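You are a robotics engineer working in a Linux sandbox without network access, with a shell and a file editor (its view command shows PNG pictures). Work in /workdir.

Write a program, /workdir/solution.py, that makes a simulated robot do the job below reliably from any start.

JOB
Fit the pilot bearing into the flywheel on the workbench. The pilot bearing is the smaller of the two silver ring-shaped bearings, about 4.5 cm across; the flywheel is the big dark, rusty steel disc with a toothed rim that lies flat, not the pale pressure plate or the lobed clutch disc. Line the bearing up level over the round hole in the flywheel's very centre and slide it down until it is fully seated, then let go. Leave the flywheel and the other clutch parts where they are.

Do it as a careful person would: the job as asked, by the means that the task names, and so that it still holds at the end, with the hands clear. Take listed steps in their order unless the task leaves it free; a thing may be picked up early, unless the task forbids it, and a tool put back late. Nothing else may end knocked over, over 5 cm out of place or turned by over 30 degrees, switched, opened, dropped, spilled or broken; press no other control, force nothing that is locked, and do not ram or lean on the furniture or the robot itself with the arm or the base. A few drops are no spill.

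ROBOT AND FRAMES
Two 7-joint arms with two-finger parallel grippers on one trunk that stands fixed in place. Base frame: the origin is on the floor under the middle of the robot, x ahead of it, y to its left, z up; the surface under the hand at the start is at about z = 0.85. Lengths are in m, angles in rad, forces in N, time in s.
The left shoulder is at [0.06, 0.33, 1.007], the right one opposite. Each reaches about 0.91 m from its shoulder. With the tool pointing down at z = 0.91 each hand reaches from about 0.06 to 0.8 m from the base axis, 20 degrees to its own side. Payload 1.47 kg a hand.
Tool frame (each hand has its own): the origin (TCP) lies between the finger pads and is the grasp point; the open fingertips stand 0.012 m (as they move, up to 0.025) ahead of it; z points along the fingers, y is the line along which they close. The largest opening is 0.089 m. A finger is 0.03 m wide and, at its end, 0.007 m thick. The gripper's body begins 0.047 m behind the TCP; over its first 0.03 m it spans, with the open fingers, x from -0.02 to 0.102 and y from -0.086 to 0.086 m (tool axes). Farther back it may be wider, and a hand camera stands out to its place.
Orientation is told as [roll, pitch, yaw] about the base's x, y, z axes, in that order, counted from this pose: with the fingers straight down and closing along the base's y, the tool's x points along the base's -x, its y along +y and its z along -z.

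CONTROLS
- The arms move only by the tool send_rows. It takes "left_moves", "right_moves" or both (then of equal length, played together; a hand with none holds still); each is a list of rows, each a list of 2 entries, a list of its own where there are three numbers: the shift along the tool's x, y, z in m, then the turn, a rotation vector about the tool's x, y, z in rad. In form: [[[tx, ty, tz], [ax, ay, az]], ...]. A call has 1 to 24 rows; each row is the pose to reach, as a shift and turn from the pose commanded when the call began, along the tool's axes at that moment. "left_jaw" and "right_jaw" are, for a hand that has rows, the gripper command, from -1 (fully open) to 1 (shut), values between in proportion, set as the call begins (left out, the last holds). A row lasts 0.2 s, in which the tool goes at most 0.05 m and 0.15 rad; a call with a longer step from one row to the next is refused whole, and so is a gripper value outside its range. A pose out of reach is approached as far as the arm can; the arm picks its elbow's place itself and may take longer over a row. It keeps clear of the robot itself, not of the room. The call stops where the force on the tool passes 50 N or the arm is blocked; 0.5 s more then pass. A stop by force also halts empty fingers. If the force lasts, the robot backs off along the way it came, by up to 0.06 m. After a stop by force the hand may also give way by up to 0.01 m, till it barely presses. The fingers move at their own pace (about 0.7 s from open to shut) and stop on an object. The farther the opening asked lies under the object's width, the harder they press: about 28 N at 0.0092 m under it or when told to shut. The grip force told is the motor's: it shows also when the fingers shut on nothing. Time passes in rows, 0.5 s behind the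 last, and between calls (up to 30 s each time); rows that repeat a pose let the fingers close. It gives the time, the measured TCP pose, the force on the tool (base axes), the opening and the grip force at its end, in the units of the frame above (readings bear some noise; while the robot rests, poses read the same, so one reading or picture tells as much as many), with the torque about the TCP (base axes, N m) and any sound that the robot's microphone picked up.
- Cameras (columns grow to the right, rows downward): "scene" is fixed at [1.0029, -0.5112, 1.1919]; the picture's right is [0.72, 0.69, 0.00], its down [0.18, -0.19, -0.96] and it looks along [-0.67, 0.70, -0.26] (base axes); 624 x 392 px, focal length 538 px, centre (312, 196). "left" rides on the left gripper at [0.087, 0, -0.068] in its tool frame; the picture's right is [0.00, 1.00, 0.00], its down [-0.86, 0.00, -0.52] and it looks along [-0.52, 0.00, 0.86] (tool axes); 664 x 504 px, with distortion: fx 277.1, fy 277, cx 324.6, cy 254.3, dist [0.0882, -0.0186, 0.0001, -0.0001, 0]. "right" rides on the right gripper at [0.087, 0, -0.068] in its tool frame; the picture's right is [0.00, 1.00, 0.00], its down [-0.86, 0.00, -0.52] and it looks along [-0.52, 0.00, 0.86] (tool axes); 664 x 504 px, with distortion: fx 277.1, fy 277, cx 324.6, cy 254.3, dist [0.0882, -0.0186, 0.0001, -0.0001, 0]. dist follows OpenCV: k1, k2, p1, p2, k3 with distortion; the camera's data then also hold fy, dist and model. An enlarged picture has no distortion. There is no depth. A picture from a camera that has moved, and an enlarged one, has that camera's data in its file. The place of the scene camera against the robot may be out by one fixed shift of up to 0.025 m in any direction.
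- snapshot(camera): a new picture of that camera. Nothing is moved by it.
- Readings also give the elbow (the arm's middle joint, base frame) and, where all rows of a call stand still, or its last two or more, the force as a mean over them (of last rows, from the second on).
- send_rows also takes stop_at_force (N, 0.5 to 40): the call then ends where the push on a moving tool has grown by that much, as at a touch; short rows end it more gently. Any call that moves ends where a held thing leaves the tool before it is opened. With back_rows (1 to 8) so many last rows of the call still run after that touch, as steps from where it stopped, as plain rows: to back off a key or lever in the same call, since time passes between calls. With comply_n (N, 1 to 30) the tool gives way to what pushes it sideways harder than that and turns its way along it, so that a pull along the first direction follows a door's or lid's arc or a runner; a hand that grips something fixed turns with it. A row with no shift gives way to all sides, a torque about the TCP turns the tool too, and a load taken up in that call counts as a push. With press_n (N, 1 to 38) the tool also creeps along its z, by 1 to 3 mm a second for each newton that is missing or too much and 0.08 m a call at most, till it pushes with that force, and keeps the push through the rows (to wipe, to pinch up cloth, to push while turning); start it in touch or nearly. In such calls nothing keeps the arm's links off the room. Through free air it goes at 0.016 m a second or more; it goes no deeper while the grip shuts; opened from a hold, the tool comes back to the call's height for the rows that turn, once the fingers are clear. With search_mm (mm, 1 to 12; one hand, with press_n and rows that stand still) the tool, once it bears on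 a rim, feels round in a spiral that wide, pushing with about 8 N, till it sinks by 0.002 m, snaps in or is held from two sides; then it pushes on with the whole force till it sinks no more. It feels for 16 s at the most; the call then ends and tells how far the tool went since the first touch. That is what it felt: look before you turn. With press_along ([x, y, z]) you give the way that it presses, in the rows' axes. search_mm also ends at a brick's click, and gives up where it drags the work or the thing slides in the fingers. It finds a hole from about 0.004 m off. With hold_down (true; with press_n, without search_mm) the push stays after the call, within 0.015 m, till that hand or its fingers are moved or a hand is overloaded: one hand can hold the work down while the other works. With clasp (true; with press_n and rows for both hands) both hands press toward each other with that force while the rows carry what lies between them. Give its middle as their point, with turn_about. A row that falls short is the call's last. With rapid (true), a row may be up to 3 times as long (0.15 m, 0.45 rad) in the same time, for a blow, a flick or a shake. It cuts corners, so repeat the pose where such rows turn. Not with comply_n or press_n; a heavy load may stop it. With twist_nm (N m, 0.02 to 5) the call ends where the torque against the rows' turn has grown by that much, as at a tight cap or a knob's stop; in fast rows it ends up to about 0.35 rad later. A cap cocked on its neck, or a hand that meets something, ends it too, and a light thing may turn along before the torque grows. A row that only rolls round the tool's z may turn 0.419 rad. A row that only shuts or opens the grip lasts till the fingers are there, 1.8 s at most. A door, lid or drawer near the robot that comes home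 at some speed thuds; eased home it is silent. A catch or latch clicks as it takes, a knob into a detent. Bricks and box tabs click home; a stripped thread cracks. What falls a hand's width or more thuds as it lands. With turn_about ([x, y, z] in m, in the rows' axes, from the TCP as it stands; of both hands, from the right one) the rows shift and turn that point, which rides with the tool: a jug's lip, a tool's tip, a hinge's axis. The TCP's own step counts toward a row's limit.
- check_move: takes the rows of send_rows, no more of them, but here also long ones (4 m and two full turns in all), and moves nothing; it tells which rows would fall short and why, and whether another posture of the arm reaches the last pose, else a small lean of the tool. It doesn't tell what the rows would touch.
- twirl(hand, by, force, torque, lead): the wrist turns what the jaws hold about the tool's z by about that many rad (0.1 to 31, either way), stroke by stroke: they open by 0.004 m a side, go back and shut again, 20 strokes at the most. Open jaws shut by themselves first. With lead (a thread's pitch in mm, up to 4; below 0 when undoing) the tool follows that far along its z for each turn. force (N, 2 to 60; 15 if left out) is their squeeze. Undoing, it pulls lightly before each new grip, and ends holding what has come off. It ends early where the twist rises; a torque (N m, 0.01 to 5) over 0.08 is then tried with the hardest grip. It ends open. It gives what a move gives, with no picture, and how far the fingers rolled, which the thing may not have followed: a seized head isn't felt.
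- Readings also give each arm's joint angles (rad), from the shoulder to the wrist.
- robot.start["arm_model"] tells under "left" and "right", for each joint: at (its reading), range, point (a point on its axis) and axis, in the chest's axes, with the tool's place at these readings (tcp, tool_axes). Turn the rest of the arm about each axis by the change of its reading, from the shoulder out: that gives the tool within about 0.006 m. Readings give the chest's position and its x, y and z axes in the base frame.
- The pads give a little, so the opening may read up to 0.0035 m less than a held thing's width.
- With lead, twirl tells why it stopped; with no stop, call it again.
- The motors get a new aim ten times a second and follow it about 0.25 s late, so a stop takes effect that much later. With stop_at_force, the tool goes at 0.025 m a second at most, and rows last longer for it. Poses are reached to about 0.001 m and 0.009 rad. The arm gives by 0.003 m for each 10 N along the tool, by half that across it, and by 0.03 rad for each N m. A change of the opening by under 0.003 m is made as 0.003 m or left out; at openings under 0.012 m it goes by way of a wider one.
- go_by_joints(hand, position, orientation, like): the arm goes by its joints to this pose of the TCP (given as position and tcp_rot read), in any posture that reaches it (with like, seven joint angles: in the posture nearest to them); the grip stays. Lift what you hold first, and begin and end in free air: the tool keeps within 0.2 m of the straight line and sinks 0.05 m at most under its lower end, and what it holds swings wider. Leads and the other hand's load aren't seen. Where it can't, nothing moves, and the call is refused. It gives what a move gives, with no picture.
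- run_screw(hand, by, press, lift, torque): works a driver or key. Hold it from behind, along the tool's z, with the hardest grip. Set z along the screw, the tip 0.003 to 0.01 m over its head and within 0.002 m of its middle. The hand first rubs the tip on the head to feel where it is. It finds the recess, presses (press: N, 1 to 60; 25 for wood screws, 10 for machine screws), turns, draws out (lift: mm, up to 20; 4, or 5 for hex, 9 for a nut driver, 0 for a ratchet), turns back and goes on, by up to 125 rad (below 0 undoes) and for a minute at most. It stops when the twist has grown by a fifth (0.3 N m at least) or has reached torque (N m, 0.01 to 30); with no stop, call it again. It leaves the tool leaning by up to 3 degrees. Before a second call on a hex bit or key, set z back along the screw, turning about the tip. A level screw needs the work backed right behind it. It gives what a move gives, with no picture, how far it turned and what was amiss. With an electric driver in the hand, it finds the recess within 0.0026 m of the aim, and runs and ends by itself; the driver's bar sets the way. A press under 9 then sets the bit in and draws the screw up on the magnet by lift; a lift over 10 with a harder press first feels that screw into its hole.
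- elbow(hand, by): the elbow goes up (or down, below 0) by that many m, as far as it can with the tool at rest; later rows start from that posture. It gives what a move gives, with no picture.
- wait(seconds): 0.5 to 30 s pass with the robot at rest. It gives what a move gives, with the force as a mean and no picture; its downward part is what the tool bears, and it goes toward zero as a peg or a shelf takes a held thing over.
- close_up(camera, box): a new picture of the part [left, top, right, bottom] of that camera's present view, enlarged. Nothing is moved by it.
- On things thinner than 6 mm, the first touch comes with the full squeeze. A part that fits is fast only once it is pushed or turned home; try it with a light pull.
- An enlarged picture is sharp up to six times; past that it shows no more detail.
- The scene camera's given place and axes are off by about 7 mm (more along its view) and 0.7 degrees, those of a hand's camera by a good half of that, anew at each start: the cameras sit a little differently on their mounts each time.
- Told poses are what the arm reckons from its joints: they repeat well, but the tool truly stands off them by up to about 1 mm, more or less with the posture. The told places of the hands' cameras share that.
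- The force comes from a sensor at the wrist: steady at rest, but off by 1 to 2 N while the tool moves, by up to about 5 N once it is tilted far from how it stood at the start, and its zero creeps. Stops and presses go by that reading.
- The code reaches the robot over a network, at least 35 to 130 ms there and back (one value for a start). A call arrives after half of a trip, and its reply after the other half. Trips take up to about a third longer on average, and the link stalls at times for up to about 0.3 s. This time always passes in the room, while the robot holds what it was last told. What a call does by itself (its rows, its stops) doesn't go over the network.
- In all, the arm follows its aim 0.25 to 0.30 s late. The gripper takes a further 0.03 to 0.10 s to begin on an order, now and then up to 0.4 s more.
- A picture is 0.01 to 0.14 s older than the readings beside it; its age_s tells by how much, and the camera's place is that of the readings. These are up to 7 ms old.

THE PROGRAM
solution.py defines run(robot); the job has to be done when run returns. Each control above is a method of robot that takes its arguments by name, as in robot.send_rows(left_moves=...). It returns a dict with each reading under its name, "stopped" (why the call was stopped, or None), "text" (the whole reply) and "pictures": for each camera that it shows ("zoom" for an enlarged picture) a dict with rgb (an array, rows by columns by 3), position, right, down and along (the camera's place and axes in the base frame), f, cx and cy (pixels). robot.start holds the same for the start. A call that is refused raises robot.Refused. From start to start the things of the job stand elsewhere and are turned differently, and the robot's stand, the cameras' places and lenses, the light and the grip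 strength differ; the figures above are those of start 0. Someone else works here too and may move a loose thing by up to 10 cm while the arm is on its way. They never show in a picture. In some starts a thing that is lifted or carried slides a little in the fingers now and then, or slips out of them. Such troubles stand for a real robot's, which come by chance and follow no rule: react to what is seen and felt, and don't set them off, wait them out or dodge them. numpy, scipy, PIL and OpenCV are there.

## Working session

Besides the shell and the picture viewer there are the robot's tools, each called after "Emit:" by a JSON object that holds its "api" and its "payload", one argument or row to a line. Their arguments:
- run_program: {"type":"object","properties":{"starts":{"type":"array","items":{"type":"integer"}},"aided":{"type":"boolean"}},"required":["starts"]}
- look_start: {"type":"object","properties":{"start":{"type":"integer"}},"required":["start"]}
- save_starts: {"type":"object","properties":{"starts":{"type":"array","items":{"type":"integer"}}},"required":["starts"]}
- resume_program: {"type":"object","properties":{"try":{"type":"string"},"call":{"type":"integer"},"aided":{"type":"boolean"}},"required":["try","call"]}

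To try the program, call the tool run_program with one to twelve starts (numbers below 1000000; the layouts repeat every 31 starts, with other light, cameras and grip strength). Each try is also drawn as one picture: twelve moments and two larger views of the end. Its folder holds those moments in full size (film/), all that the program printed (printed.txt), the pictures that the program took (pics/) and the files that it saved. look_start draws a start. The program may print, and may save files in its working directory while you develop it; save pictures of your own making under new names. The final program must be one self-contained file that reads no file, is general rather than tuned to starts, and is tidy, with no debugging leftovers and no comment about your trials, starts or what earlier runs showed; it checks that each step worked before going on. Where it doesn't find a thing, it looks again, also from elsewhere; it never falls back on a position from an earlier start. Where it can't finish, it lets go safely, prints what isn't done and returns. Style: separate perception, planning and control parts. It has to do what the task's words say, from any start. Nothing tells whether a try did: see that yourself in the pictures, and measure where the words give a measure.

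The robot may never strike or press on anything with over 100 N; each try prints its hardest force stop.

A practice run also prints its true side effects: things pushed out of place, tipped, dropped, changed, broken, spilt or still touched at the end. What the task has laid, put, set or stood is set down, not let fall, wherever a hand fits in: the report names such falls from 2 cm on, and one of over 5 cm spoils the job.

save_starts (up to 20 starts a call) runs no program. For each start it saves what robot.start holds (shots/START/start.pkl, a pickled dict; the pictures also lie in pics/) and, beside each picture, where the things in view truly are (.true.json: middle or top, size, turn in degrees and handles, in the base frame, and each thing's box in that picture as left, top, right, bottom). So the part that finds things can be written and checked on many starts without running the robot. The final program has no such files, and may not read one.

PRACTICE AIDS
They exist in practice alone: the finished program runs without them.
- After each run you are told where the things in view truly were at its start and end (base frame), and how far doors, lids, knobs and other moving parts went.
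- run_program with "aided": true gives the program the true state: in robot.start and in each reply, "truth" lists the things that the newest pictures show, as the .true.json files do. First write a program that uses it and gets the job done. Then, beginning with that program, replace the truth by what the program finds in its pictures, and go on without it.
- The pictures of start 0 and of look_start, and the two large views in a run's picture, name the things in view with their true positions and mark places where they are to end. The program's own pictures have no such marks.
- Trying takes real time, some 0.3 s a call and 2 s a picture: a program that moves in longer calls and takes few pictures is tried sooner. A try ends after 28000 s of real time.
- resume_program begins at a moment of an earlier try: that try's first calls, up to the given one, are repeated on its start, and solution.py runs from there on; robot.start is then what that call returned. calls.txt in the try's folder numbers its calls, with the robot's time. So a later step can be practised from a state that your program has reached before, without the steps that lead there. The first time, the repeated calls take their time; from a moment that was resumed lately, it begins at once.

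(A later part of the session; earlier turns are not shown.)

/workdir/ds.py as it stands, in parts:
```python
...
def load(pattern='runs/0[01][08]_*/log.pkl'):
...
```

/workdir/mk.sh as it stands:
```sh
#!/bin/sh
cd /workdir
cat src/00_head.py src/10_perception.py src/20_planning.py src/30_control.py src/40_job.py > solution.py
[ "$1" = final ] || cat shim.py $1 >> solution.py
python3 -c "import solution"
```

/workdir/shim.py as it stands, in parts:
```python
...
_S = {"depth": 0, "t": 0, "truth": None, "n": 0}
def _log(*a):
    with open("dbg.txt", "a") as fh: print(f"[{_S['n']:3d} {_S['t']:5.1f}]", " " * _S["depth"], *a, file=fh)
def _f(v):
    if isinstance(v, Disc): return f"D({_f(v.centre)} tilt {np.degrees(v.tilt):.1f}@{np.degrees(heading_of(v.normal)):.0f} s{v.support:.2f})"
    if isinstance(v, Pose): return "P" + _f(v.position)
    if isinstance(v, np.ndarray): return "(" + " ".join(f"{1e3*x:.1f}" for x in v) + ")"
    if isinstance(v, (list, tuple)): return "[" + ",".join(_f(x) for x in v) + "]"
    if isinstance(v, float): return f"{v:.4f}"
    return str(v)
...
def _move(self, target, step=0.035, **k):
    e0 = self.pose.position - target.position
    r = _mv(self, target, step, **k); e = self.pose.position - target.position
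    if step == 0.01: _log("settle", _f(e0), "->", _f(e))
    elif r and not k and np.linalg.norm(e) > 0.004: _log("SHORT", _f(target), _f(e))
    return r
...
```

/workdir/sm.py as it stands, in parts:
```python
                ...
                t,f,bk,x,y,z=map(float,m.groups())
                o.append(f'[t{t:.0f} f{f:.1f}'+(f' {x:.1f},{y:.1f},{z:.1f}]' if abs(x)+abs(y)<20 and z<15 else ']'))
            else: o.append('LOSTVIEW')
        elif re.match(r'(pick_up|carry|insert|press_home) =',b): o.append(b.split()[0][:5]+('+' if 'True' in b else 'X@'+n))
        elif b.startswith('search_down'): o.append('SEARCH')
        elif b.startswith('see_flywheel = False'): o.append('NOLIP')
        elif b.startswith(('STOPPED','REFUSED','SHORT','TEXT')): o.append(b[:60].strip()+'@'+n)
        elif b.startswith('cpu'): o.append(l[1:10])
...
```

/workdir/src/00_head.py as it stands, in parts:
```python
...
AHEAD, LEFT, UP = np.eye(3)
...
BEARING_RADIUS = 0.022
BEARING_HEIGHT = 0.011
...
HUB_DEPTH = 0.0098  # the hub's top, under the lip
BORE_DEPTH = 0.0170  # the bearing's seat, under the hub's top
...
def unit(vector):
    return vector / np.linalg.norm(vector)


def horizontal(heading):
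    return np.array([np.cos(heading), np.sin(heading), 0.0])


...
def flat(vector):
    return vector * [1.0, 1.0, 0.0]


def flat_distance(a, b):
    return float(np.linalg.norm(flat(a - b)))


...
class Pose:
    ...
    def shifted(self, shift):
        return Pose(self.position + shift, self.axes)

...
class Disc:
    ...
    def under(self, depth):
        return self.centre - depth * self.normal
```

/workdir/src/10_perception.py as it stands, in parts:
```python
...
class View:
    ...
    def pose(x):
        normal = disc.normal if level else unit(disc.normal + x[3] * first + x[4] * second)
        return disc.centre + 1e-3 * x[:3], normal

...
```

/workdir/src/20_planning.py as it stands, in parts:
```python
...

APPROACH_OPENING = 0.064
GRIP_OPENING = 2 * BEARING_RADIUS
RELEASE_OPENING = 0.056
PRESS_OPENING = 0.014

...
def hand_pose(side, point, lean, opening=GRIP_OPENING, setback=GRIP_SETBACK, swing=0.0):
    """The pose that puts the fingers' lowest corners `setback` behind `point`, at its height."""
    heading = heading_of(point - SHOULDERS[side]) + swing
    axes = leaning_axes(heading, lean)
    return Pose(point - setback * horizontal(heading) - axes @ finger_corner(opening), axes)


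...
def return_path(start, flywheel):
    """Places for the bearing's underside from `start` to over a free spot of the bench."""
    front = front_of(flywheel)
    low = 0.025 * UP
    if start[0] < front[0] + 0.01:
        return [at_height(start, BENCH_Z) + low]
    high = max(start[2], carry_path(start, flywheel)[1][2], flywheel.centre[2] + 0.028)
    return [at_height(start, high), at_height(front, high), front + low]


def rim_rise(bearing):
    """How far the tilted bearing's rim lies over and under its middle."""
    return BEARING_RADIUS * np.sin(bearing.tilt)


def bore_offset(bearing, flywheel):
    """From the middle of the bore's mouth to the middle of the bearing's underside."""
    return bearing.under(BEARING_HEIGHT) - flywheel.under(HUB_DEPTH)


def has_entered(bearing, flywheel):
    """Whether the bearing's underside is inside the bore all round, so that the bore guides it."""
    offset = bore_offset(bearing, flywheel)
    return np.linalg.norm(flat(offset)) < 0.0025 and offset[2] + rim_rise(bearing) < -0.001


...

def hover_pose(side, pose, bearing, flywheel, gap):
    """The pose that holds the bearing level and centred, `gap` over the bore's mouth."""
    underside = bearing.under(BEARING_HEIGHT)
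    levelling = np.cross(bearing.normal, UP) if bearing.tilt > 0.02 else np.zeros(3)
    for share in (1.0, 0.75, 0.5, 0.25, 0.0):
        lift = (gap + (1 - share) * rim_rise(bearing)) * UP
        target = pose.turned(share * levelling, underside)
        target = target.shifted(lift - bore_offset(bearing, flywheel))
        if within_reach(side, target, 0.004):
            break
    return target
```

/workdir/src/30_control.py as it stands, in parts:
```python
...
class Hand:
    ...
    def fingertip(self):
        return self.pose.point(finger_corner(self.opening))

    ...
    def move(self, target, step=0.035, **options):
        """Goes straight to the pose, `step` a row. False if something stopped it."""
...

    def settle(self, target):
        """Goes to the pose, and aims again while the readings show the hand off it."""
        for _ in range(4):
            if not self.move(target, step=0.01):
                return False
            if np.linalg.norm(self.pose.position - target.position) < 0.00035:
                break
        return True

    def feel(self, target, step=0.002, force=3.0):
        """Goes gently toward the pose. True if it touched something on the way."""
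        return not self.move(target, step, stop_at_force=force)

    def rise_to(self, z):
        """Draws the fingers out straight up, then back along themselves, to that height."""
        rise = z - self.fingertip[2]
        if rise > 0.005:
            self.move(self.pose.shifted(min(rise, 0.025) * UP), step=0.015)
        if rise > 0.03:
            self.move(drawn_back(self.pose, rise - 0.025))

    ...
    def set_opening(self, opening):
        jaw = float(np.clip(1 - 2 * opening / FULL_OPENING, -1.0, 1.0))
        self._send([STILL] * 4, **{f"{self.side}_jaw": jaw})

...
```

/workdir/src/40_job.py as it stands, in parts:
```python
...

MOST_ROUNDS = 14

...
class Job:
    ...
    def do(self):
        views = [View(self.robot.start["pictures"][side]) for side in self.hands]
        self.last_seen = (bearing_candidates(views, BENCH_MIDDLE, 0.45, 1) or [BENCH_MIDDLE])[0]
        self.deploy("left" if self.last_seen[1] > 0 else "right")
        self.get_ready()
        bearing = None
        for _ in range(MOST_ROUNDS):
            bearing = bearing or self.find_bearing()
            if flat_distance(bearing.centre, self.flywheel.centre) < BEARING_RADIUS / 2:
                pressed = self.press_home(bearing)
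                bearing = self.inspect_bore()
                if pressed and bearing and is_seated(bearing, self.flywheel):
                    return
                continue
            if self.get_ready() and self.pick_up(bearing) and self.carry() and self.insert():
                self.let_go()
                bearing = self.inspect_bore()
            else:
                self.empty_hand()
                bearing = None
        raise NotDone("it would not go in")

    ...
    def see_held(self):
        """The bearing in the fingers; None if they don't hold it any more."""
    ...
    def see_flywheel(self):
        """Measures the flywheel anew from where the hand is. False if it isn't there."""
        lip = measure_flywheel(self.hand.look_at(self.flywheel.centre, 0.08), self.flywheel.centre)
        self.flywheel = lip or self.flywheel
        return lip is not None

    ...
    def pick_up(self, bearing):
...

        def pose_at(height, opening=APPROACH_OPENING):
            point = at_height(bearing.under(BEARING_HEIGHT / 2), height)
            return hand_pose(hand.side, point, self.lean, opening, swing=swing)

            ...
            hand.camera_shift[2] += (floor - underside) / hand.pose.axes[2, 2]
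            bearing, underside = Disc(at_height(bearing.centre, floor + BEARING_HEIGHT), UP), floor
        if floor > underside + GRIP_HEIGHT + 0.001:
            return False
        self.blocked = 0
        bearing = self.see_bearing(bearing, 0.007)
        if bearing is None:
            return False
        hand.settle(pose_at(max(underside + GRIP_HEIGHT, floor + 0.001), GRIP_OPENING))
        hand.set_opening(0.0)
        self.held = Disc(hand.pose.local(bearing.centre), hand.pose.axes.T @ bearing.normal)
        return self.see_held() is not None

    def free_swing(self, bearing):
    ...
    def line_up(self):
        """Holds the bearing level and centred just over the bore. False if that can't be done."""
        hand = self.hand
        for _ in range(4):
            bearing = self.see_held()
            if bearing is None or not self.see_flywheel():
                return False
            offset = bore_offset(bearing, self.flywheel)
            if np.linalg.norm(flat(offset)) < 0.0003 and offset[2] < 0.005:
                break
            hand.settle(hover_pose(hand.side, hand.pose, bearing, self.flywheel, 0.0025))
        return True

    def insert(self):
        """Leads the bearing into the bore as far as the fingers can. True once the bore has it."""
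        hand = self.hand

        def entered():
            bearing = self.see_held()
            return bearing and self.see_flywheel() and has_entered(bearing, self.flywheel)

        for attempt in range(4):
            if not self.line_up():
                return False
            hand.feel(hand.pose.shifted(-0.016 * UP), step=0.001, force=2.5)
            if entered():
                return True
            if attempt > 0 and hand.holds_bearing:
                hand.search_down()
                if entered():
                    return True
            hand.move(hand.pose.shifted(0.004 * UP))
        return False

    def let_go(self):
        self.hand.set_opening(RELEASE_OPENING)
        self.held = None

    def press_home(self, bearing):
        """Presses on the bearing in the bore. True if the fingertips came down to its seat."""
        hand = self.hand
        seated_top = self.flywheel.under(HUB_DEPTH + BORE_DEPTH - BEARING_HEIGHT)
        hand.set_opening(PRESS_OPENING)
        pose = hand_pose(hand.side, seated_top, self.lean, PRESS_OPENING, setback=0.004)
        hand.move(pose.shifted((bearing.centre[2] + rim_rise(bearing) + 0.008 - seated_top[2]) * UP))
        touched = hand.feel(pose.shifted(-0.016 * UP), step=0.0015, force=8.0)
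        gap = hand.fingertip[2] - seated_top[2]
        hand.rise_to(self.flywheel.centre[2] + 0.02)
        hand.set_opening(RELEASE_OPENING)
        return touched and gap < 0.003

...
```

```bash
cd /workdir && cat > ed.py <<'E'
def sub(f,a,b):
    f='/workdir/'+f;s=open(f).read();assert s.count(a)>=1,(f,a);open(f,'w').write(s.replace(a,b))
def between(f,a,b,new):
    f='/workdir/'+f;s=open(f).read();i=s.index(a);j=s.index(b,i) if b else len(s);open(f,'w').write(s[:i]+new+s[j:])
E
python3 - <<'E'
from ed import *
P,C,J='src/20_planning.py','src/30_control.py','src/40_job.py'
sub(P,'''APPROACH_OPENING = 0.064
GRIP_OPENING = 2 * BEARING_RADIUS
RELEASE_OPENING = 0.056
''','''GRIP_OPENING = 2 * BEARING_RADIUS
LOOSE_OPENING = 0.056
''')
sub(J,'APPROACH_OPENING','LOOSE_OPENING');sub(J,'RELEASE_OPENING','LOOSE_OPENING')
sub(P,'flywheel.centre[2] + 0.028)','flywheel.centre[2] + 0.033)')
sub(P,'''def has_entered(''','''def is_well_held(bearing, fingertip):
    """Whether the bearing is about level, and enough of it stands out under the fingers."""
    free = (fingertip - bearing.under(BEARING_HEIGHT)) @ bearing.normal
    return bearing.tilt < 0.14 and 0.003 < free < 0.0075


def dips_into_bore(bearing, flywheel):
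    offset = bore_offset(bearing, flywheel)
    return np.linalg.norm(flat(offset)) < 0.012 and offset[2] - rim_rise(bearing) < -0.003


def has_entered(''')
sub(P,'''def hover_pose(''','''def seated_top(flywheel):
    return flywheel.under(HUB_DEPTH + BORE_DEPTH - BEARING_HEIGHT)


def press_stroke(side, bearing, flywheel, lean):
    """Where a press on the bearing begins and ends; a cocked one is pressed on its high side."""
    uphill = -unit(flat(bearing.normal)) if bearing.tilt > 0.1 else np.zeros(3)
    begin = bearing.centre + 0.012 * uphill + (rim_rise(bearing) + 0.006) * UP
    end = seated_top(flywheel) - 0.016 * UP
    begin_pose = hand_pose(side, begin, lean, PRESS_OPENING)
    return begin_pose, begin_pose.shifted(end - begin)


def hover_pose(''')
between(C,'    def settle(','    def feel(','''    def settle(self, target, sideways, upward):
        """Goes to the pose, and aims again while the readings show it off by more than that."""
        for _ in range(6):
            arrived = self.move(target, step=0.01)
            miss = self.pose.position - target.position
            if not arrived or (np.linalg.norm(flat(miss)) < sideways and abs(miss[2]) < upward):
                break

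''')
sub(J,'GRIP_OPENING))\n        hand.set_opening(0.0)','GRIP_OPENING),\n                    sideways=0.001, upward=0.0004)\n        hand.set_opening(0.0)')
sub(J,'''        return self.see_held() is not None
''','''        bearing = self.see_held()
        return bearing is not None and is_well_held(bearing, hand.fingertip)
''')
sub(J,'''< 0.0003 and offset[2] < 0.005:
                break
            hand.settle(hover_pose(hand.side, hand.pose, bearing, self.flywheel, 0.0025))''','''< 0.0004 and offset[2] < 0.006:
                break
            hand.settle(hover_pose(hand.side, hand.pose, bearing, self.flywheel, 0.0025),
                        sideways=0.00035, upward=0.001)''')
sub(J,'for attempt in range(4):\n            if not self.line_up','for attempt in range(6):\n            if not self.line_up')
sub(J,'if attempt > 0 and','if attempt >= 3 and')
sub(J,'-0.016 * UP), step=0.001, force=2.5','-0.02 * UP), step=0.001, force=2.5')
between(J,'        seated_top = self','        hand.rise_to(self.flywheel','''        begin, end = press_stroke(hand.side, bearing, self.flywheel, self.lean)
        hand.set_opening(PRESS_OPENING)
        hand.move(begin)
        touched = hand.feel(end, step=0.0015, force=8.0)
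        gap = hand.fingertip[2] - seated_top(self.flywheel)[2]
''')
sub(J,'''        bearing = None
        for _ in range(MOST_ROUNDS):''','''        bearing, presses = None, 0
        for _ in range(MOST_ROUNDS):''')
sub(J,'''            if flat_distance(bearing.centre, self.flywheel.centre) < BEARING_RADIUS / 2:
''','''            if dips_into_bore(bearing, self.flywheel) and presses < 3:
                presses += 1
''')
sub(J,'''                continue
            if self.get_ready''','''                continue
            presses = 0
            if self.get_ready''')
sub(J,'MOST_ROUNDS = 14','MOST_ROUNDS = 24')
sub('shim.py','    if step == 0.01: _log("settle", _f(e0), "->", _f(e))\n    elif r','    if r')
sub('sm.py',"o.append(b[:60].strip()+'@'+n)","o.append('DROP' if 'held thing' in b else b[:60].strip()+'@'+n)")
sub('sm.py',"        elif b.startswith('search_down')","""        elif b.startswith(('find_bearing =','inspect_bore =')): o.append(b[0].upper()+(re.search(r'D\\((\\(.*?\\)) tilt (\\S+)',b) and '%s%s'%re.search(r'D\\((\\(.*?\\)) tilt (\\S+)',b).groups() or 'None'))
        elif b.startswith('HARNESS'): o=[b.strip()]
        elif b.startswith('search_down')""")
sub('sm.py',"o.append(f'[t{t:.0f} f{f:.1f}'+(f' {x:.1f},{y:.1f},{z:.1f}]' if abs(x)+abs(y)<20 and z<15 else ']'))","o.append('.' if abs(x)+abs(y)<20 and z>1.4 and t<2.5 and f<5.5 else f'[t{t:.0f} f{f:.1f}'+(f' {x:.1f},{y:.1f},{z:.1f}]' if abs(x)+abs(y)<20 and z<15 else ']'))")
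E
cat > mkh.py <<'E'
import sys,pickle
sc=eval(sys.argv[1])
tab=[(pickle.load(open(f'/workdir/shots/{s}/start.pkl','rb'))['right_position'],v) for s,v in sc.items()]
open('/workdir/harness.py','w').write(f'''
_TAB={tab!r}
_carry=Job.carry
def _hcarry(self):
    if _S.get("dropped"): return _carry(self)
    if not _carry(self): return False
    _S["dropped"]=1
    r,a,z=min(_TAB,key=lambda t:np.linalg.norm(np.array(t[0])-self.robot.start["right_position"]))[1]
    h=self.hand;b=self.see_held();self.see_flywheel()
    goal=self.flywheel.centre+1e-3*r*horizontal(np.radians(a))+1e-3*z*UP
    d=goal-b.under(BEARING_HEIGHT)
    h.move(h.pose.shifted(flat(d)));h.move(h.pose.shifted(d[2]*UP))
    self.last_seen=h.fingertip
    h.set_opening(0.056)
    _log("HARNESS",r,a,z)
    return False
Job.carry=_hcarry
''')
E
python3 mkh.py "{0:(160,180,23),1:(140,180,23),3:(120,180,23),7:(65,180,23),8:(45,180,23),10:(15,180,23),12:(3,180,-7),13:(3,90,-7),14:(3,0,-7)}" && ./mk.sh harness.py
```

```text
(no output)
```

Emit:
{"api": "run_program", "payload": {
  "starts": [0,1,3,7,8,10,12,13,14],
  "aided": true
}}

```text
start 0: the program ran to its end; ended at 326 s after 100 calls; force stops 0; side effects: none; picture: runs/014_start0/film.png
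truly, at the start (base frame, m): pilot bearing middle [0.521, -0.124, 0.855], turned -13.0 degrees; flywheel's centre bore top [0.741, 0.054, 0.857], turned -90.0 degrees; cover bolt middle [0.62, 0.086, 0.884], turned -90.0 degrees; small washer middle [0.624, 0.21, 0.853], turned -90.0 degrees; plastic tag middle [0.63, 0.015, 0.851], turned -90.0 degrees; black card end middle [0.665, 0.218, 0.853], turned to 0.0 degrees (shut 0.0, open 150.0); plastic tag middle [0.631, -0.219, 0.851], turned -90.0 degrees; cover bolt middle [0.653, -0.034, 0.884], turned -90.0 degrees; cover bolt middle [0.709, 0.175, 0.884], turned -90.0 degrees; purple battery pack release button middle [0.723, 0.266, 0.895], slid to -0.0 (shut 0.0, open 0.003)
truly, at the end (base frame, m): pilot bearing middle [0.564, 0.067, 0.872], turned -84.0 degrees; flywheel's centre bore top [0.741, 0.054, 0.857], turned -90.0 degrees; cover bolt middle [0.653, -0.034, 0.884], turned -90.0 degrees; plastic tag middle [0.631, -0.219, 0.851], turned -90.0 degrees; pressure plate middle [0.736, -0.161, 0.894], turned -90.0 degrees; plastic tag middle [0.63, 0.015, 0.851], turned -90.0 degrees; cover bolt middle [0.62, 0.086, 0.884], turned -90.0 degrees; cardboard sheet middle [0.775, -0.037, 0.855], turned -90.0 degrees; round cream release button middle [0.724, -0.336, 0.9], slid to -0.0 (shut 0.0, open 0.004); flywheel middle [0.741, 0.054, 0.875], turned -90.0 degrees; terminal clamp bolt middle [0.681, -0.338, 0.861], turned to -0.0 degrees (shut 0.0, open 720.0); red box flap middle [0.677, -0.34, 0.851], turned -90.0 degrees; battery terminal clamp middle [0.682, -0.358, 0.859], turned -98.0 degrees; vice jaw middle [0.32, 0.76, 0.92], slid to 0.0 (shut 0.0, open 0.08); dusty battery pack middle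 [0.775, -0.326, 0.884], turned -85.0 degrees; vice screw bar middle [0.245, 0.76, 0.896], turned to 0.0 degrees (shut 0.0, open 200.0)
truly, parts that move: black card end turns from 0 (shut) to 150 (open) degrees: 0 at the start, 0 to 0 on the way, 0 at the end; purple battery pack release button slides from 0 (shut) to 3 (open) mm: -0 at the start, -0 to -0 on the way, -0 at the end; vice jaw slides from 0 (shut) to 80 (open) mm: 0 at the start, 0 to 0 on the way, 0 at the end; vice screw bar turns from 0 (shut) to 200 (open) degrees: 0 at the start, 0 to 0 on the way, 0 at the end; round cream release button slides from 0 (shut) to 4 (open) mm: -0 at the start, -0 to -0 on the way, -0 at the end; terminal clamp bolt turns from 0 (shut) to 720 (open) degrees: -0 at the start, -0 to -0 on the way, -0 at the end; black card end turns from 0 (shut) to 150 (open) degrees: 0 at the start, 0 to 0 on the way, 0 at the end; black card end turns from 0 (shut) to 150 (open) degrees: 0 at the start, 0 to 0 on the way, 0 at the end
Not done: the pilot bearing isn't seated in the flywheel (it wasn't found).

start 1: the program ran to its end; ended at 124 s after 93 calls; force stops 0; side effects: none; picture: runs/014_start1/film.png
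truly, at the start (base frame, m): pilot bearing middle [0.535, 0.075, 0.855], turned -13.0 degrees; flywheel's centre bore top [0.741, -0.046, 0.857], turned -90.0 degrees; cover bolt middle [0.62, -0.014, 0.884], turned -90.0 degrees; cover bolt middle [0.653, -0.134, 0.884], turned -90.0 degrees; plastic tag middle [0.63, -0.085, 0.851], turned -90.0 degrees; small washer middle [0.624, 0.11, 0.853], turned -90.0 degrees; black card end middle [0.665, 0.118, 0.853], turned to 0.0 degrees (shut 0.0, open 150.0); parts scale tare button middle [0.639, 0.37, 0.869], slid to -0.0 (shut 0.0, open 0.002); plastic tag middle [0.631, -0.319, 0.851], turned -90.0 degrees; purple battery pack release button middle [0.723, 0.166, 0.895], slid to -0.0 (shut 0.0, open 0.003)
truly, at the end (base frame, m): pilot bearing middle [0.741, -0.046, 0.863], turned -135.0 degrees; flywheel's centre bore top [0.741, -0.046, 0.857], turned -90.0 degrees; small washer middle [0.624, 0.11, 0.853], turned -90.0 degrees; cover bolt middle [0.62, -0.014, 0.884], turned -90.0 degrees; cover bolt middle [0.708, 0.075, 0.884], turned -90.0 degrees; black card end middle [0.664, 0.118, 0.853], turned to 0.0 degrees (shut 0.0, open 150.0); purple battery pack release button middle [0.723, 0.166, 0.895], slid to -0.0 (shut 0.0, open 0.003); flattened wiper sleeve middle [0.73, 0.116, 0.853], turned -90.0 degrees; purple battery pack middle [0.769, 0.156, 0.878], turned -102.0 degrees; plastic tag middle [0.63, -0.085, 0.851], turned -90.0 degrees; flywheel middle [0.741, -0.046, 0.875], turned -90.0 degrees; cover bolt middle [0.652, -0.134, 0.884], turned -90.0 degrees; black card end middle [0.797, 0.115, 0.853], turned to 0.0 degrees (shut 0.0, open 150.0); parts scale tare button middle [0.639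, 0.37, 0.869], slid to -0.0 (shut 0.0, open 0.002); oily cardboard middle [0.765, -0.025, 0.851], turned -90.0 degrees; cover bolt middle [0.829, 0.042, 0.884], turned -90.0 degrees
truly, parts that move: black card end turns from 0 (shut) to 150 (open) degrees: 0 at the start, 0 to 0 on the way, 0 at the end; parts scale tare button slides from 0 (shut) to 2 (open) mm: -0 at the start, -0 to -0 on the way, -0 at the end; purple battery pack release button slides from 0 (shut) to 3 (open) mm: -0 at the start, -0 to -0 on the way, -0 at the end; black card end turns from 0 (shut) to 150 (open) degrees: 0 at the start, 0 to 0 on the way, 0 at the end; black card end turns from 0 (shut) to 150 (open) degrees: 0 at the start, 0 to 0 on the way, 0 at the end
The pilot bearing is seated in the flywheel.

start 3: the program ran to its end; ended at 343 s after 262 calls; force stops 0; side effects: none; picture: runs/014_start3/film.png
truly, at the start (base frame, m): pilot bearing middle [0.453, -0.013, 0.855], turned 35.0 degrees; flywheel's centre bore top [0.741, 0.054, 0.857], turned -90.0 degrees; cover bolt middle [0.62, 0.086, 0.884], turned -90.0 degrees; plastic tag middle [0.631, -0.219, 0.851], turned -90.0 degrees; cover bolt middle [0.653, -0.034, 0.884], turned -90.0 degrees; small washer middle [0.624, 0.21, 0.853], turned -90.0 degrees; plastic tag middle [0.63, 0.015, 0.851], turned -90.0 degrees; black card end middle [0.665, 0.218, 0.853], turned to 0.0 degrees (shut 0.0, open 150.0); cover bolt middle [0.709, 0.175, 0.884], turned -90.0 degrees; pressure plate middle [0.736, -0.161, 0.894], turned -90.0 degrees; terminal clamp bolt middle [0.681, -0.338, 0.861], turned to -0.0 degrees (shut 0.0, open 720.0); red box flap middle [0.677, -0.34, 0.851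], turned -90.0 degrees; battery terminal clamp middle [0.682, -0.358, 0.859], turned -98.0 degrees; purple battery pack release button middle [0.723, 0.266, 0.895], slid to -0.0 (shut 0.0, open 0.003); round cream release button middle [0.724, -0.336, 0.9], slid to -0.0 (shut 0.0, open 0.004)
truly, at the end (base frame, m): pilot bearing middle [0.741, 0.054, 0.863], turned -157.0 degrees; flywheel's centre bore top [0.741, 0.054, 0.857], turned -90.0 degrees; cover bolt middle [0.652, -0.034, 0.884], turned -90.0 degrees; plastic tag middle [0.631, -0.219, 0.851], turned -90.0 degrees; pressure plate middle [0.735, -0.161, 0.894], turned -90.0 degrees; plastic tag middle [0.63, 0.015, 0.851], turned -90.0 degrees; cover bolt middle [0.62, 0.087, 0.884], turned -90.0 degrees; cardboard sheet middle [0.775, -0.037, 0.855], turned -90.0 degrees; round cream release button middle [0.724, -0.336, 0.9], slid to -0.0 (shut 0.0, open 0.004); flywheel middle [0.741, 0.054, 0.875], turned -90.0 degrees; terminal clamp bolt middle [0.68, -0.338, 0.861], turned to -0.0 degrees (shut 0.0, open 720.0); red box flap middle [0.677, -0.34, 0.851], turned -90.0 degrees; battery terminal clamp middle [0.682, -0.358, 0.859], turned -98.0 degrees; vice jaw middle [0.32, 0.76, 0.92], slid to 0.0 (shut 0.0, open 0.08); dusty battery pack middle [0.775, -0.327, 0.884], turned -85.0 degrees; vice screw bar middle [0.245, 0.76, 0.896], turned to 0.0 degrees (shut 0.0, open 200.0)
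truly, parts that move: black card end turns from 0 (shut) to 150 (open) degrees: 0 at the start, 0 to 0 on the way, 0 at the end; terminal clamp bolt turns from 0 (shut) to 720 (open) degrees: -0 at the start, -0 to -0 on the way, -0 at the end; purple battery pack release button slides from 0 (shut) to 3 (open) mm: -0 at the start, -0 to -0 on the way, -0 at the end; round cream release button slides from 0 (shut) to 4 (open) mm: -0 at the start, -0 to -0 on the way, -0 at the end; vice jaw slides from 0 (shut) to 80 (open) mm: 0 at the start, 0 to 0 on the way, 0 at the end; vice screw bar turns from 0 (shut) to 200 (open) degrees: 0 at the start, 0 to 0 on the way, 0 at the end; black card end turns from 0 (shut) to 150 (open) degrees: 0 at the start, 0 to 0 on the way, 0 at the end; black card end turns from 0 (shut) to 150 (open) degrees: 0 at the start, 0 to 0 on the way, 0 at the end
The pilot bearing is seated in the flywheel.

start 7: the program ran to its end; ended at 122 s after 97 calls; force stops 0; side effects: none; picture: runs/014_start7/film.png
truly, at the start (base frame, m): pilot bearing middle [0.491, 0.098, 0.855], turned -20.0 degrees; flywheel's centre bore top [0.741, 0.004, 0.857], turned -90.0 degrees; cover bolt middle [0.653, -0.084, 0.884], turned -90.0 degrees; cover bolt middle [0.62, 0.036, 0.884], turned -90.0 degrees; plastic tag middle [0.63, -0.035, 0.851], turned -90.0 degrees; plastic tag middle [0.631, -0.269, 0.851], turned -90.0 degrees; small washer middle [0.624, 0.16, 0.853], turned -90.0 degrees; pressure plate middle [0.736, -0.211, 0.894], turned -90.0 degrees; black card end middle [0.665, 0.168, 0.853], turned to 0.0 degrees (shut 0.0, open 150.0); cover bolt middle [0.709, 0.125, 0.884], turned -90.0 degrees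; flywheel middle [0.741, 0.004, 0.875], turned -90.0 degrees; purple battery pack release button middle [0.723, 0.216, 0.895], slid to -0.0 (shut 0.0, open 0.003)
truly, at the end (base frame, m): pilot bearing middle [0.741, 0.004, 0.863], turned -14.0 degrees; flywheel's centre bore top [0.741, 0.004, 0.857], turned -90.0 degrees; cover bolt middle [0.62, 0.036, 0.884], turned -90.0 degrees; small washer middle [0.624, 0.16, 0.853], turned -90.0 degrees; cover bolt middle [0.708, 0.125, 0.884], turned -90.0 degrees; black card end middle [0.664, 0.168, 0.853], turned to 0.0 degrees (shut 0.0, open 150.0); purple battery pack release button middle [0.722, 0.216, 0.895], slid to -0.0 (shut 0.0, open 0.003); plastic tag middle [0.63, -0.035, 0.851], turned -90.0 degrees; flattened wiper sleeve middle [0.73, 0.166, 0.853], turned -90.0 degrees; cover bolt middle [0.652, -0.084, 0.884], turned -90.0 degrees; flywheel middle [0.741, 0.004, 0.875], turned -90.0 degrees; purple battery pack middle [0.769, 0.206, 0.878], turned -102.0 degrees; oily cardboard middle [0.765, 0.025, 0.851], turned -90.0 degrees; black card end middle [0.796, 0.165, 0.853], turned to 0.0 degrees (shut 0.0, open 150.0); cover bolt middle [0.829, 0.092, 0.884], turned -90.0 degrees; parts scale tare button middle [0.639, 0.42, 0.869], slid to -0.0 (shut 0.0, open 0.002)
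truly, parts that move: black card end turns from 0 (shut) to 150 (open) degrees: 0 at the start, 0 to 0 on the way, 0 at the end; purple battery pack release button slides from 0 (shut) to 3 (open) mm: -0 at the start, -0 to -0 on the way, -0 at the end; black card end turns from 0 (shut) to 150 (open) degrees: 0 at the start, 0 to 0 on the way, 0 at the end; black card end turns from 0 (shut) to 150 (open) degrees: 0 at the start, 0 to 0 on the way, 0 at the end; parts scale tare button slides from 0 (shut) to 2 (open) mm: -0 at the start, -0 to -0 on the way, -0 at the end
The pilot bearing is seated in the flywheel.

start 8: the program ran to its end; ended at 152 s after 114 calls; force stops 0; side effects: none; picture: runs/014_start8/film.png
truly, at the start (base frame, m): pilot bearing middle [0.453, -0.03, 0.855], turned 2.0 degrees; flywheel's centre bore top [0.741, 0.004, 0.857], turned -90.0 degrees; small washer middle [0.624, 0.16, 0.853], turned -90.0 degrees; cover bolt middle [0.62, 0.036, 0.884], turned -90.0 degrees; black card end middle [0.665, 0.168, 0.853], turned to 0.0 degrees (shut 0.0, open 150.0); cover bolt middle [0.709, 0.125, 0.884], turned -90.0 degrees; purple battery pack release button middle [0.723, 0.216, 0.895], slid to -0.0 (shut 0.0, open 0.003); parts scale tare button middle [0.639, 0.42, 0.869], slid to -0.0 (shut 0.0, open 0.002); cover bolt middle [0.653, -0.084, 0.884], turned -90.0 degrees; flattened wiper sleeve middle [0.73, 0.166, 0.853], turned -90.0 degrees; plastic tag middle [0.63, -0.035, 0.851], turned -90.0 degrees; plastic tag middle [0.631, -0.269, 0.851], turned -90.0 degrees; purple battery pack middle [0.769, 0.206, 0.878], turned -102.0 degrees; flywheel middle [0.741, 0.004, 0.875], turned -90.0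 degrees; pressure plate middle [0.736, -0.211, 0.894], turned -90.0 degrees; black card end middle [0.797, 0.165, 0.853], turned to 0.0 degrees (shut 0.0, open 150.0)
truly, at the end (base frame, m): pilot bearing middle [0.741, 0.004, 0.863], turned 22.0 degrees; flywheel's centre bore top [0.74, 0.004, 0.857], turned -90.0 degrees; cover bolt middle [0.652, -0.084, 0.884], turned -90.0 degrees; cover bolt middle [0.62, 0.037, 0.884], turned -90.0 degrees; plastic tag middle [0.63, -0.035, 0.851], turned -90.0 degrees; pressure plate middle [0.735, -0.211, 0.894], turned -90.0 degrees; plastic tag middle [0.631, -0.269, 0.851], turned -90.0 degrees; flywheel middle [0.74, 0.004, 0.875], turned -90.0 degrees; cardboard sheet middle [0.775, -0.087, 0.855], turned -90.0 degrees; cover bolt middle [0.708, 0.125, 0.884], turned -90.0 degrees; round cream release button middle [0.724, -0.386, 0.9], slid to -0.0 (shut 0.0, open 0.004); oily cardboard middle [0.765, 0.025, 0.851], turned -90.0 degrees; small washer middle [0.624, 0.16, 0.853], turned -90.0 degrees; terminal clamp bolt middle [0.68, -0.387, 0.861], turned to -0.0 degrees (shut 0.0, open 720.0); cover bolt middle [0.861, -0.028, 0.884], turned -90.0 degrees; red box flap middle [0.677, -0.389, 0.851], turned -90.0 degrees
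truly, parts that move: black card end turns from 0 (shut) to 150 (open) degrees: 0 at the start, 0 to 0 on the way, 0 at the end; purple battery pack release button slides from 0 (shut) to 3 (open) mm: -0 at the start, -0 to -0 on the way, -0 at the end; parts scale tare button slides from 0 (shut) to 2 (open) mm: -0 at the start, -0 to -0 on the way, -0 at the end; black card end turns from 0 (shut) to 150 (open) degrees: 0 at the start, 0 to 0 on the way, 0 at the end; black card end turns from 0 (shut) to 150 (open) degrees: 0 at the start, 0 to 0 on the way, 0 at the end; round cream release button slides from 0 (shut) to 4 (open) mm: -0 at the start, -0 to -0 on the way, -0 at the end; terminal clamp bolt turns from 0 (shut) to 720 (open) degrees: -0 at the start, -0 to -0 on the way, -0 at the end; black card end turns from 0 (shut) to 150 (open) degrees: 0 at the start, 0 to 0 on the way, 0 at the end
The pilot bearing is seated in the flywheel.

start 10: the program ran to its end; ended at 116 s after 87 calls; force stops 0; side effects: none; picture: runs/014_start10/film.png
truly, at the start (base frame, m): pilot bearing middle [0.443, 0.066, 0.855], turned -6.0 degrees; flywheel's centre bore top [0.691, 0.004, 0.857], turned -90.0 degrees; small washer middle [0.574, 0.16, 0.853], turned -90.0 degrees; black card end middle [0.615, 0.168, 0.853], turned to 0.0 degrees (shut 0.0, open 150.0); cover bolt middle [0.603, -0.084, 0.884], turned -90.0 degrees; cover bolt middle [0.57, 0.036, 0.884], turned -90.0 degrees; purple battery pack release button middle [0.673, 0.216, 0.895], slid to -0.0 (shut 0.0, open 0.003); parts scale tare button middle [0.589, 0.42, 0.869], slid to -0.0 (shut 0.0, open 0.002); plastic tag middle [0.58, -0.035, 0.851], turned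 -90.0 degrees; cover bolt middle [0.659, 0.125, 0.884], turned -90.0 degrees; plastic tag middle [0.581, -0.269, 0.851], turned -90.0 degrees; flattened wiper sleeve middle [0.681, 0.166, 0.853], turned -90.0 degrees; purple battery pack middle [0.719, 0.206, 0.878], turned -102.0 degrees; pressure plate middle [0.686, -0.211, 0.894], turned -90.0 degrees; flywheel middle [0.691, 0.004, 0.875], turned -90.0 degrees; black card end middle [0.747, 0.165, 0.853], turned to 0.0 degrees (shut 0.0, open 150.0)
truly, at the end (base frame, m): pilot bearing middle [0.691, 0.004, 0.863], turned 8.0 degrees; flywheel's centre bore top [0.691, 0.004, 0.857], turned -90.0 degrees; cover bolt middle [0.57, 0.036, 0.884], turned -90.0 degrees; cover bolt middle [0.658, 0.125, 0.884], turned -90.0 degrees; small washer middle [0.574, 0.16, 0.853], turned -90.0 degrees; purple battery pack release button middle [0.672, 0.216, 0.895], slid to -0.0 (shut 0.0, open 0.003); black card end middle [0.614, 0.168, 0.853], turned to 0.0 degrees (shut 0.0, open 150.0); flattened wiper sleeve middle [0.68, 0.166, 0.853], turned -90.0 degrees; flywheel middle [0.691, 0.004, 0.875], turned -90.0 degrees; purple battery pack middle [0.719, 0.206, 0.878], turned -102.0 degrees; plastic tag middle [0.58, -0.035, 0.851], turned -90.0 degrees; cover bolt middle [0.602, -0.084, 0.884], turned -90.0 degrees; cover bolt middle [0.779, 0.092, 0.884], turned -90.0 degrees; oily cardboard middle [0.715, 0.025, 0.851], turned -90.0 degrees; black card end middle [0.746, 0.165, 0.853], turned to 0.0 degrees (shut 0.0, open 150.0); purple padded envelope middle [0.858, 0.075, 0.966], turned -91.0 degrees
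truly, parts that move: black card end turns from 0 (shut) to 150 (open) degrees: 0 at the start, 0 to 0 on the way, 0 at the end; purple battery pack release button slides from 0 (shut) to 3 (open) mm: -0 at the start, -0 to -0 on the way, -0 at the end; parts scale tare button slides from 0 (shut) to 2 (open) mm: -0 at the start, -0 to -0 on the way, -0 at the end; black card end turns from 0 (shut) to 150 (open) degrees: 0 at the start, 0 to 0 on the way, 0 at the end; black card end turns from 0 (shut) to 150 (open) degrees: 0 at the start, 0 to 0 on the way, 0 at the end
The pilot bearing is seated in the flywheel.

start 12: the program ran to its end; ended at 207 s after 149 calls; force stops 0; side effects: none; picture: runs/014_start12/film.png
truly, at the start (base frame, m): pilot bearing middle [0.38, 0.143, 0.855], turned 80.0 degrees; flywheel's centre bore top [0.691, 0.004, 0.857], turned -90.0 degrees; cover bolt middle [0.603, -0.084, 0.884], turned -90.0 degrees; cover bolt middle [0.57, 0.036, 0.884], turned -90.0 degrees; plastic tag middle [0.58, -0.035, 0.851], turned -90.0 degrees; plastic tag middle [0.581, -0.269, 0.851], turned -90.0 degrees; small washer middle [0.574, 0.16, 0.853], turned -90.0 degrees; pressure plate middle [0.686, -0.211, 0.894], turned -90.0 degrees; flywheel middle [0.691, 0.004, 0.875], turned -90.0 degrees; black card end middle [0.615, 0.168, 0.853], turned to 0.0 degrees (shut 0.0, open 150.0); cover bolt middle [0.659, 0.125, 0.884], turned -90.0 degrees; purple battery pack release button middle [0.673, 0.216, 0.895], slid to -0.0 (shut 0.0, open 0.003); cardboard sheet middle [0.725, -0.087, 0.855], turned -90.0 degrees; parts scale tare button middle [0.589, 0.42, 0.869], slid to -0.0 (shut 0.0, open 0.002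); flattened wiper sleeve middle [0.68, 0.166, 0.853], turned -90.0 degrees; oily cardboard middle [0.715, 0.025, 0.851], turned -90.0 degrees
truly, at the end (base frame, m): pilot bearing middle [0.69, 0.004, 0.863], turned 84.0 degrees; flywheel's centre bore top [0.69, 0.004, 0.857], turned -90.0 degrees; cover bolt middle [0.569, 0.037, 0.884], turned -90.0 degrees; cover bolt middle [0.658, 0.125, 0.884], turned -90.0 degrees; small washer middle [0.574, 0.16, 0.853], turned -90.0 degrees; purple battery pack release button middle [0.672, 0.216, 0.895], slid to -0.0 (shut 0.0, open 0.003); black card end middle [0.614, 0.168, 0.853], turned to 0.0 degrees (shut 0.0, open 150.0); flattened wiper sleeve middle [0.68, 0.166, 0.853], turned -90.0 degrees; flywheel middle [0.69, 0.004, 0.875], turned -90.0 degrees; purple battery pack middle [0.719, 0.206, 0.878], turned -102.0 degrees; plastic tag middle [0.58, -0.035, 0.851], turned -90.0 degrees; cover bolt middle [0.602, -0.084, 0.884], turned -90.0 degrees; cover bolt middle [0.778, 0.092, 0.884], turned -90.0 degrees; oily cardboard middle [0.714, 0.025, 0.851], turned -90.0 degrees; black card end middle [0.746, 0.165, 0.853], turned to 0.0 degrees (shut 0.0, open 150.0); grey voltage converter middle [0.796, 0.27, 0.881], turned -82.0 degrees
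truly, parts that move: black card end turns from 0 (shut) to 150 (open) degrees: 0 at the start, 0 to 0 on the way, 0 at the end; purple battery pack release button slides from 0 (shut) to 3 (open) mm: -0 at the start, -0 to -0 on the way, -0 at the end; parts scale tare button slides from 0 (shut) to 2 (open) mm: -0 at the start, -0 to -0 on the way, -0 at the end; black card end turns from 0 (shut) to 150 (open) degrees: 0 at the start, 0 to 0 on the way, 0 at the end; black card end turns from 0 (shut) to 150 (open) degrees: 0 at the start, 0 to 0 on the way, 0 at the end; black card end turns from 0 (shut) to 150 (open) degrees: 0 at the start, 0 to 0 on the way, 0 at the end; black card end turns from 0 (shut) to 150 (open) degrees: 0 at the start, 0 to 0 on the way, 0 at the end
The pilot bearing is seated in the flywheel.

start 13: the program ran to its end; ended at 372 s after 269 calls; force stops 0; side effects: none; picture: runs/014_start13/film.png
truly, at the start (base frame, m): pilot bearing middle [0.377, -0.084, 0.855], turned 13.0 degrees; flywheel's centre bore top [0.741, 0.004, 0.857], turned -90.0 degrees; cover bolt middle [0.62, 0.036, 0.884], turned -90.0 degrees; small washer middle [0.624, 0.16, 0.853], turned -90.0 degrees; black card end middle [0.665, 0.168, 0.853], turned to 0.0 degrees (shut 0.0, open 150.0); cover bolt middle [0.653, -0.084, 0.884], turned -90.0 degrees; cover bolt middle [0.709, 0.125, 0.884], turned -90.0 degrees; plastic tag middle [0.631, -0.269, 0.851], turned -90.0 degrees; plastic tag middle [0.63, -0.035, 0.851], turned -90.0 degrees; purple battery pack release button middle [0.723, 0.216, 0.895], slid to -0.0 (shut 0.0, open 0.003); flattened wiper sleeve middle [0.731, 0.166, 0.853], turned -90.0 degrees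; parts scale tare button middle [0.639, 0.42, 0.869], slid to -0.0 (shut 0.0, open 0.002)
truly, at the end (base frame, m): pilot bearing middle [0.74, 0.004, 0.87], turned 6.0 degrees; flywheel's centre bore top [0.74, 0.004, 0.857], turned -90.0 degrees; cover bolt middle [0.651, -0.084, 0.884], turned -90.0 degrees; cover bolt middle [0.619, 0.037, 0.884], turned -90.0 degrees; plastic tag middle [0.63, -0.035, 0.851], turned -90.0 degrees; pressure plate middle [0.734, -0.211, 0.894], turned -90.0 degrees; plastic tag middle [0.631, -0.269, 0.851], turned -90.0 degrees; flywheel middle [0.74, 0.004, 0.875], turned -90.0 degrees; vice jaw middle [0.32, 0.71, 0.92], slid to 0.0 (shut 0.0, open 0.08); cardboard sheet middle [0.774, -0.087, 0.855], turned -90.0 degrees; vice screw bar middle [0.245, 0.71, 0.896], turned to 0.0 degrees (shut 0.0, open 200.0); cover bolt middle [0.707, 0.125, 0.884], turned -90.0 degrees; round cream release button middle [0.724, -0.386, 0.9], slid to -0.0 (shut 0.0, open 0.004); oily cardboard middle [0.764, 0.025, 0.851], turned -90.0 degrees; small washer middle [0.624, 0.16, 0.853], turned -90.0 degrees; terminal clamp bolt middle [0.679, -0.388, 0.861], turned to -0.0 degrees (shut 0.0, open 720.0)
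truly, parts that move: black card end turns from 0 (shut) to 150 (open) degrees: 0 at the start, 0 to 0 on the way, 0 at the end; purple battery pack release button slides from 0 (shut) to 3 (open) mm: -0 at the start, -0 to -0 on the way, -0 at the end; parts scale tare button slides from 0 (shut) to 2 (open) mm: -0 at the start, -0 to -0 on the way, -0 at the end; vice jaw slides from 0 (shut) to 80 (open) mm: 0 at the start, 0 to 0 on the way, 0 at the end; vice screw bar turns from 0 (shut) to 200 (open) degrees: 0 at the start, 0 to 0 on the way, 0 at the end; terminal clamp bolt turns from 0 (shut) to 720 (open) degrees: -0 at the start, -0 to -0 on the way, -0 at the end; black card end turns from 0 (shut) to 150 (open) degrees: 0 at the start, 0 to 0 on the way, 0 at the end; black card end turns from 0 (shut) to 150 (open) degrees: 0 at the start, 0 to 0 on the way, 0 at the end
Not done: the pilot bearing isn't seated in the flywheel (it would not go in).

start 14: the program ran to its end; ended at 388 s after 270 calls; force stops 0; side effects: none; picture: runs/014_start14/film.png
truly, at the start (base frame, m): pilot bearing middle [0.41, 0.186, 0.855], turned 100.0 degrees; flywheel's centre bore top [0.741, 0.054, 0.857], turned -90.0 degrees; cover bolt middle [0.653, -0.034, 0.884], turned -90.0 degrees; cover bolt middle [0.62, 0.086, 0.884], turned -90.0 degrees; plastic tag middle [0.63, 0.015, 0.851], turned -90.0 degrees; plastic tag middle [0.631, -0.219, 0.851], turned -90.0 degrees; small washer middle [0.624, 0.21, 0.853], turned -90.0 degrees; pressure plate middle [0.736, -0.161, 0.894], turned -90.0 degrees; flywheel middle [0.741, 0.054, 0.875], turned -90.0 degrees; black card end middle [0.665, 0.218, 0.853], turned to 0.0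 degrees (shut 0.0, open 150.0); cover bolt middle [0.709, 0.175, 0.884], turned -90.0 degrees
truly, at the end (base frame, m): pilot bearing middle [0.738, 0.054, 0.868], turned 99.0 degrees; flywheel's centre bore top [0.738, 0.054, 0.857], turned -90.0 degrees; cover bolt middle [0.617, 0.087, 0.884], turned -90.0 degrees; cover bolt middle [0.706, 0.175, 0.884], turned -90.0 degrees; small washer middle [0.623, 0.21, 0.853], turned -90.0 degrees; cover bolt middle [0.65, -0.034, 0.884], turned -90.0 degrees; plastic tag middle [0.63, 0.015, 0.851], turned -90.0 degrees; black card end middle [0.663, 0.218, 0.853], turned to 0.0 degrees (shut 0.0, open 150.0); flywheel middle [0.738, 0.054, 0.875], turned -90.0 degrees; purple battery pack release button middle [0.721, 0.266, 0.895], slid to -0.0 (shut 0.0, open 0.003); flattened wiper sleeve middle [0.729, 0.216, 0.853], turned -90.0 degrees; oily cardboard middle [0.764, 0.075, 0.851], turned -90.0 degrees; purple battery pack middle [0.768, 0.256, 0.878], turned -102.0 degrees; cover bolt middle [0.827, 0.142, 0.884], turned -90.0 degrees; black card end middle [0.795, 0.215, 0.853], turned to 0.0 degrees (shut 0.0, open 150.0); cardboard sheet middle [0.772, -0.037, 0.855], turned -90.0 degrees
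truly, parts that move: black card end turns from 0 (shut) to 150 (open) degrees: 0 at the start, 0 to 0 on the way, 0 at the end; black card end turns from 0 (shut) to 150 (open) degrees: 0 at the start, 0 to 0 on the way, 0 at the end; purple battery pack release button slides from 0 (shut) to 3 (open) mm: -0 at the start, -0 to -0 on the way, -0 at the end; black card end turns from 0 (shut) to 150 (open) degrees: 0 at the start, 0 to 0 on the way, 0 at the end; black card end turns from 0 (shut) to 150 (open) degrees: 0 at the start, 0 to 0 on the way, 0 at the end; black card end turns from 0 (shut) to 150 (open) degrees: 0 at the start, 0 to 0 on the way, 0 at the end
Not done: the pilot bearing isn't seated in the flywheel (it would not go in).
```

```bash
cd /workdir && python3 sm.py 014 | cut -c1-900
```

```text
014_start0 HARNESS 160 180 23 none none none none none none none none none none none none none none none none none none none none none none none none none none none none none none none none none none none none 100 325.8 | Not done: the pilot bearing isn't seated in the flywheel (it wasn't found).
014_start1 HARNESS 140 180 23 F(560.9 -47.9 862.7)0.6@165 [t0 f3.7] pick_+ carry+ . . [t0 f3.4 -0.0,0.1,-2.5] inser+ I(741.6 -46.4 870.9)0.5@-175 press+ I(741.9 -46.5 870.5)0.3@-165  93 123.7 | OK
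014_start3 HARNESS 120 180 23 F(571.8 36.6 861.3)0.3@105 pick_X@185 F(571.3 36.7 861.2)0.3@-154 pick_X@198 F(571.7 36.6 861.0)0.2@-127 [t0 f4.1] pick_+ carry+ [t0 f5.7] . [t0 f5.5 -0.9,-0.3,2.9] . [t0 f5.1 -0.1,-0.1,-4.9] inser+ I(740.3 53.9 868.7)0.3@88 press+ I(740.5 54.3 868.8)0.4@78 262 342.7 | OK
014_start7 HARNESS 65 180 23 F(674.0 4.1 897.7)0.3@-2 [t0 f4.2] pick_+ carry+ . . [t1 f4.1 0.0,-0.2,-2.4] inser+ I(740.5 4.2 869.2)0.5@8 press+ I(740.5 4.1 869.5)0.4@30  97 122.0 | OK
014_start8 HARNESS 45 180 23 F(697.0 5.1 886.7)0.6@-7 pick_X@53 F(696.7 5.4 886.8)0.3@-29 pick_X@66 F(696.9 5.3 886.7)0.5@-10 [t0 f3.8] pick_+ carry+ . . [t0 f4.2 -0.1,0.2,-3.4] inser+ I(739.2 4.5 867.7)0.2@-13 press+ I(740.2 5.0 867.8)0.4@-21 114 152.3 | OK
014_start10 HARNESS 15 180 23 F(677.9 4.1 887.6)4.9@1 [t5 f3.5 -15.1,-0.5,1.2] pick_+ carry+ [t5 f3.1] . [t0 f3.7 0.1,0.2,-1.5] inser+ I(691.0 4.2 869.3)0.2@97 press+ I(691.5 4.0 869.3)0.2@108  87 115.6 | OK
014_start12 HARNESS 3 180 -7 F(693.5 3.9 879.2)22.6@13 pressX@55 I(693.1 3.8 878.3)18.2@1 pressX@63 I(692.9 3.7 878.0)17.6@-2 pressX@71 I(692.8 3.4 877.6)16.5@-9 pick_X@83 F(692.6 3.0 877.7)16.5@-9 pressX@94 I(692.2 3.4 877.3)15.8@-12 pressX@102 I(692.3 3.6 877.1)15.2@-15 pressX@110 I(691.9 3.5 877.0)14.4@-19 pick_X@122 F(691.7 2.9 876.9)14.1@-19 pressX@133 I(691.6 3.4 876.1)11.2@-24 press+ I(690.9 3.8 869.2)0.7@91 149 206.5 | OK
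014_start13 HARNESS 3 90 -7 F(740.6 1.7 877.8)27.5@-83 pressX@51 I(740.3 2.0 876.8)23.9@-83 pressX@59 I(740.3 2.2 876.4)23.0@-82 pressX@67 I(740.2 2.1 876.5)22.6@-81 pick_X@79 F(740.0 2.1 876.6)22.6@-81 pressX@90 I(740.0 2.2 876.3)22.4@-81 pressX@98 I(739.9 2.0 876.3)22.0@-81 pressX@106 I(740.0 2.1 876.2)21.7@-81 pick_X@118 F(740.0 2.1 876.2)21.7@-80 pressX@129 I(739.9 2.4 876.1)21.5@-80 pressX@137 I(739.9 2.3 876.0)21.3@-80 pressX@145 I(739.7 2.2 876.1)21.1@-80 pick_X@157 F(739.7 2.2 876.2)21.0@-80 pressX@168 I(739.8 2.2 876.1)20.9@-79 pressX@176 I(739.7 2.4 875.9)20.6@-79 pressX@184 I(739.5 2.5 875.8)20.4@-79 TEXT right hand out of reach, approached as far as the arm c@191 TEXT right hand out of reach, approached as far as the arm c@195 pick_X@196 TEXT right hand out of reach, approached as far as the arm c@198 SHORT P(734.3 -18.1 984.9) (2.8 23.8 -58.8)@198 F(739.5 2.4 875.9)20.3@-79 
014_start14 HARNESS 3 0 -7 F(739.4 54.6 875.9)19.6@-180 pressX@52 I(739.4 55.0 875.5)18.8@170 pressX@60 I(739.3 55.2 875.3)18.5@169 pressX@68 I(739.2 55.0 875.5)18.3@168 pick_X@80 F(739.2 55.0 875.6)18.3@169 pressX@91 I(739.0 55.0 875.2)18.1@168 pressX@99 I(739.1 55.2 875.0)17.8@167 pressX@107 I(738.8 55.1 875.1)17.6@166 pick_X@119 F(738.8 54.7 875.3)17.7@166 pressX@130 I(738.8 55.3 874.8)17.4@166 pressX@138 I(738.6 55.0 875.0)17.1@165 pressX@146 I(738.4 55.3 874.9)16.9@164 pick_X@158 F(738.2 55.0 875.1)17.0@164 pressX@169 I(738.2 55.2 874.7)16.8@163 pressX@177 I(738.3 55.1 874.5)16.4@162 pressX@185 I(738.0 55.4 874.6)16.1@161 pick_X@197 F(738.0 55.2 874.9)16.1@161 pressX@208 I(738.1 55.0 874.6)15.9@160 pressX@216 I(737.8 55.2 874.4)15.6@159 pressX@224 I(737.9 55.3 874.5)15.3@158 pick_X@236 F(737.5 55.2 874.4)15.3@158 pressX@247 I(737.5 55.2 874.2)14.9@158 pressX@255 I(737.5 55.1 874.1)1
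```

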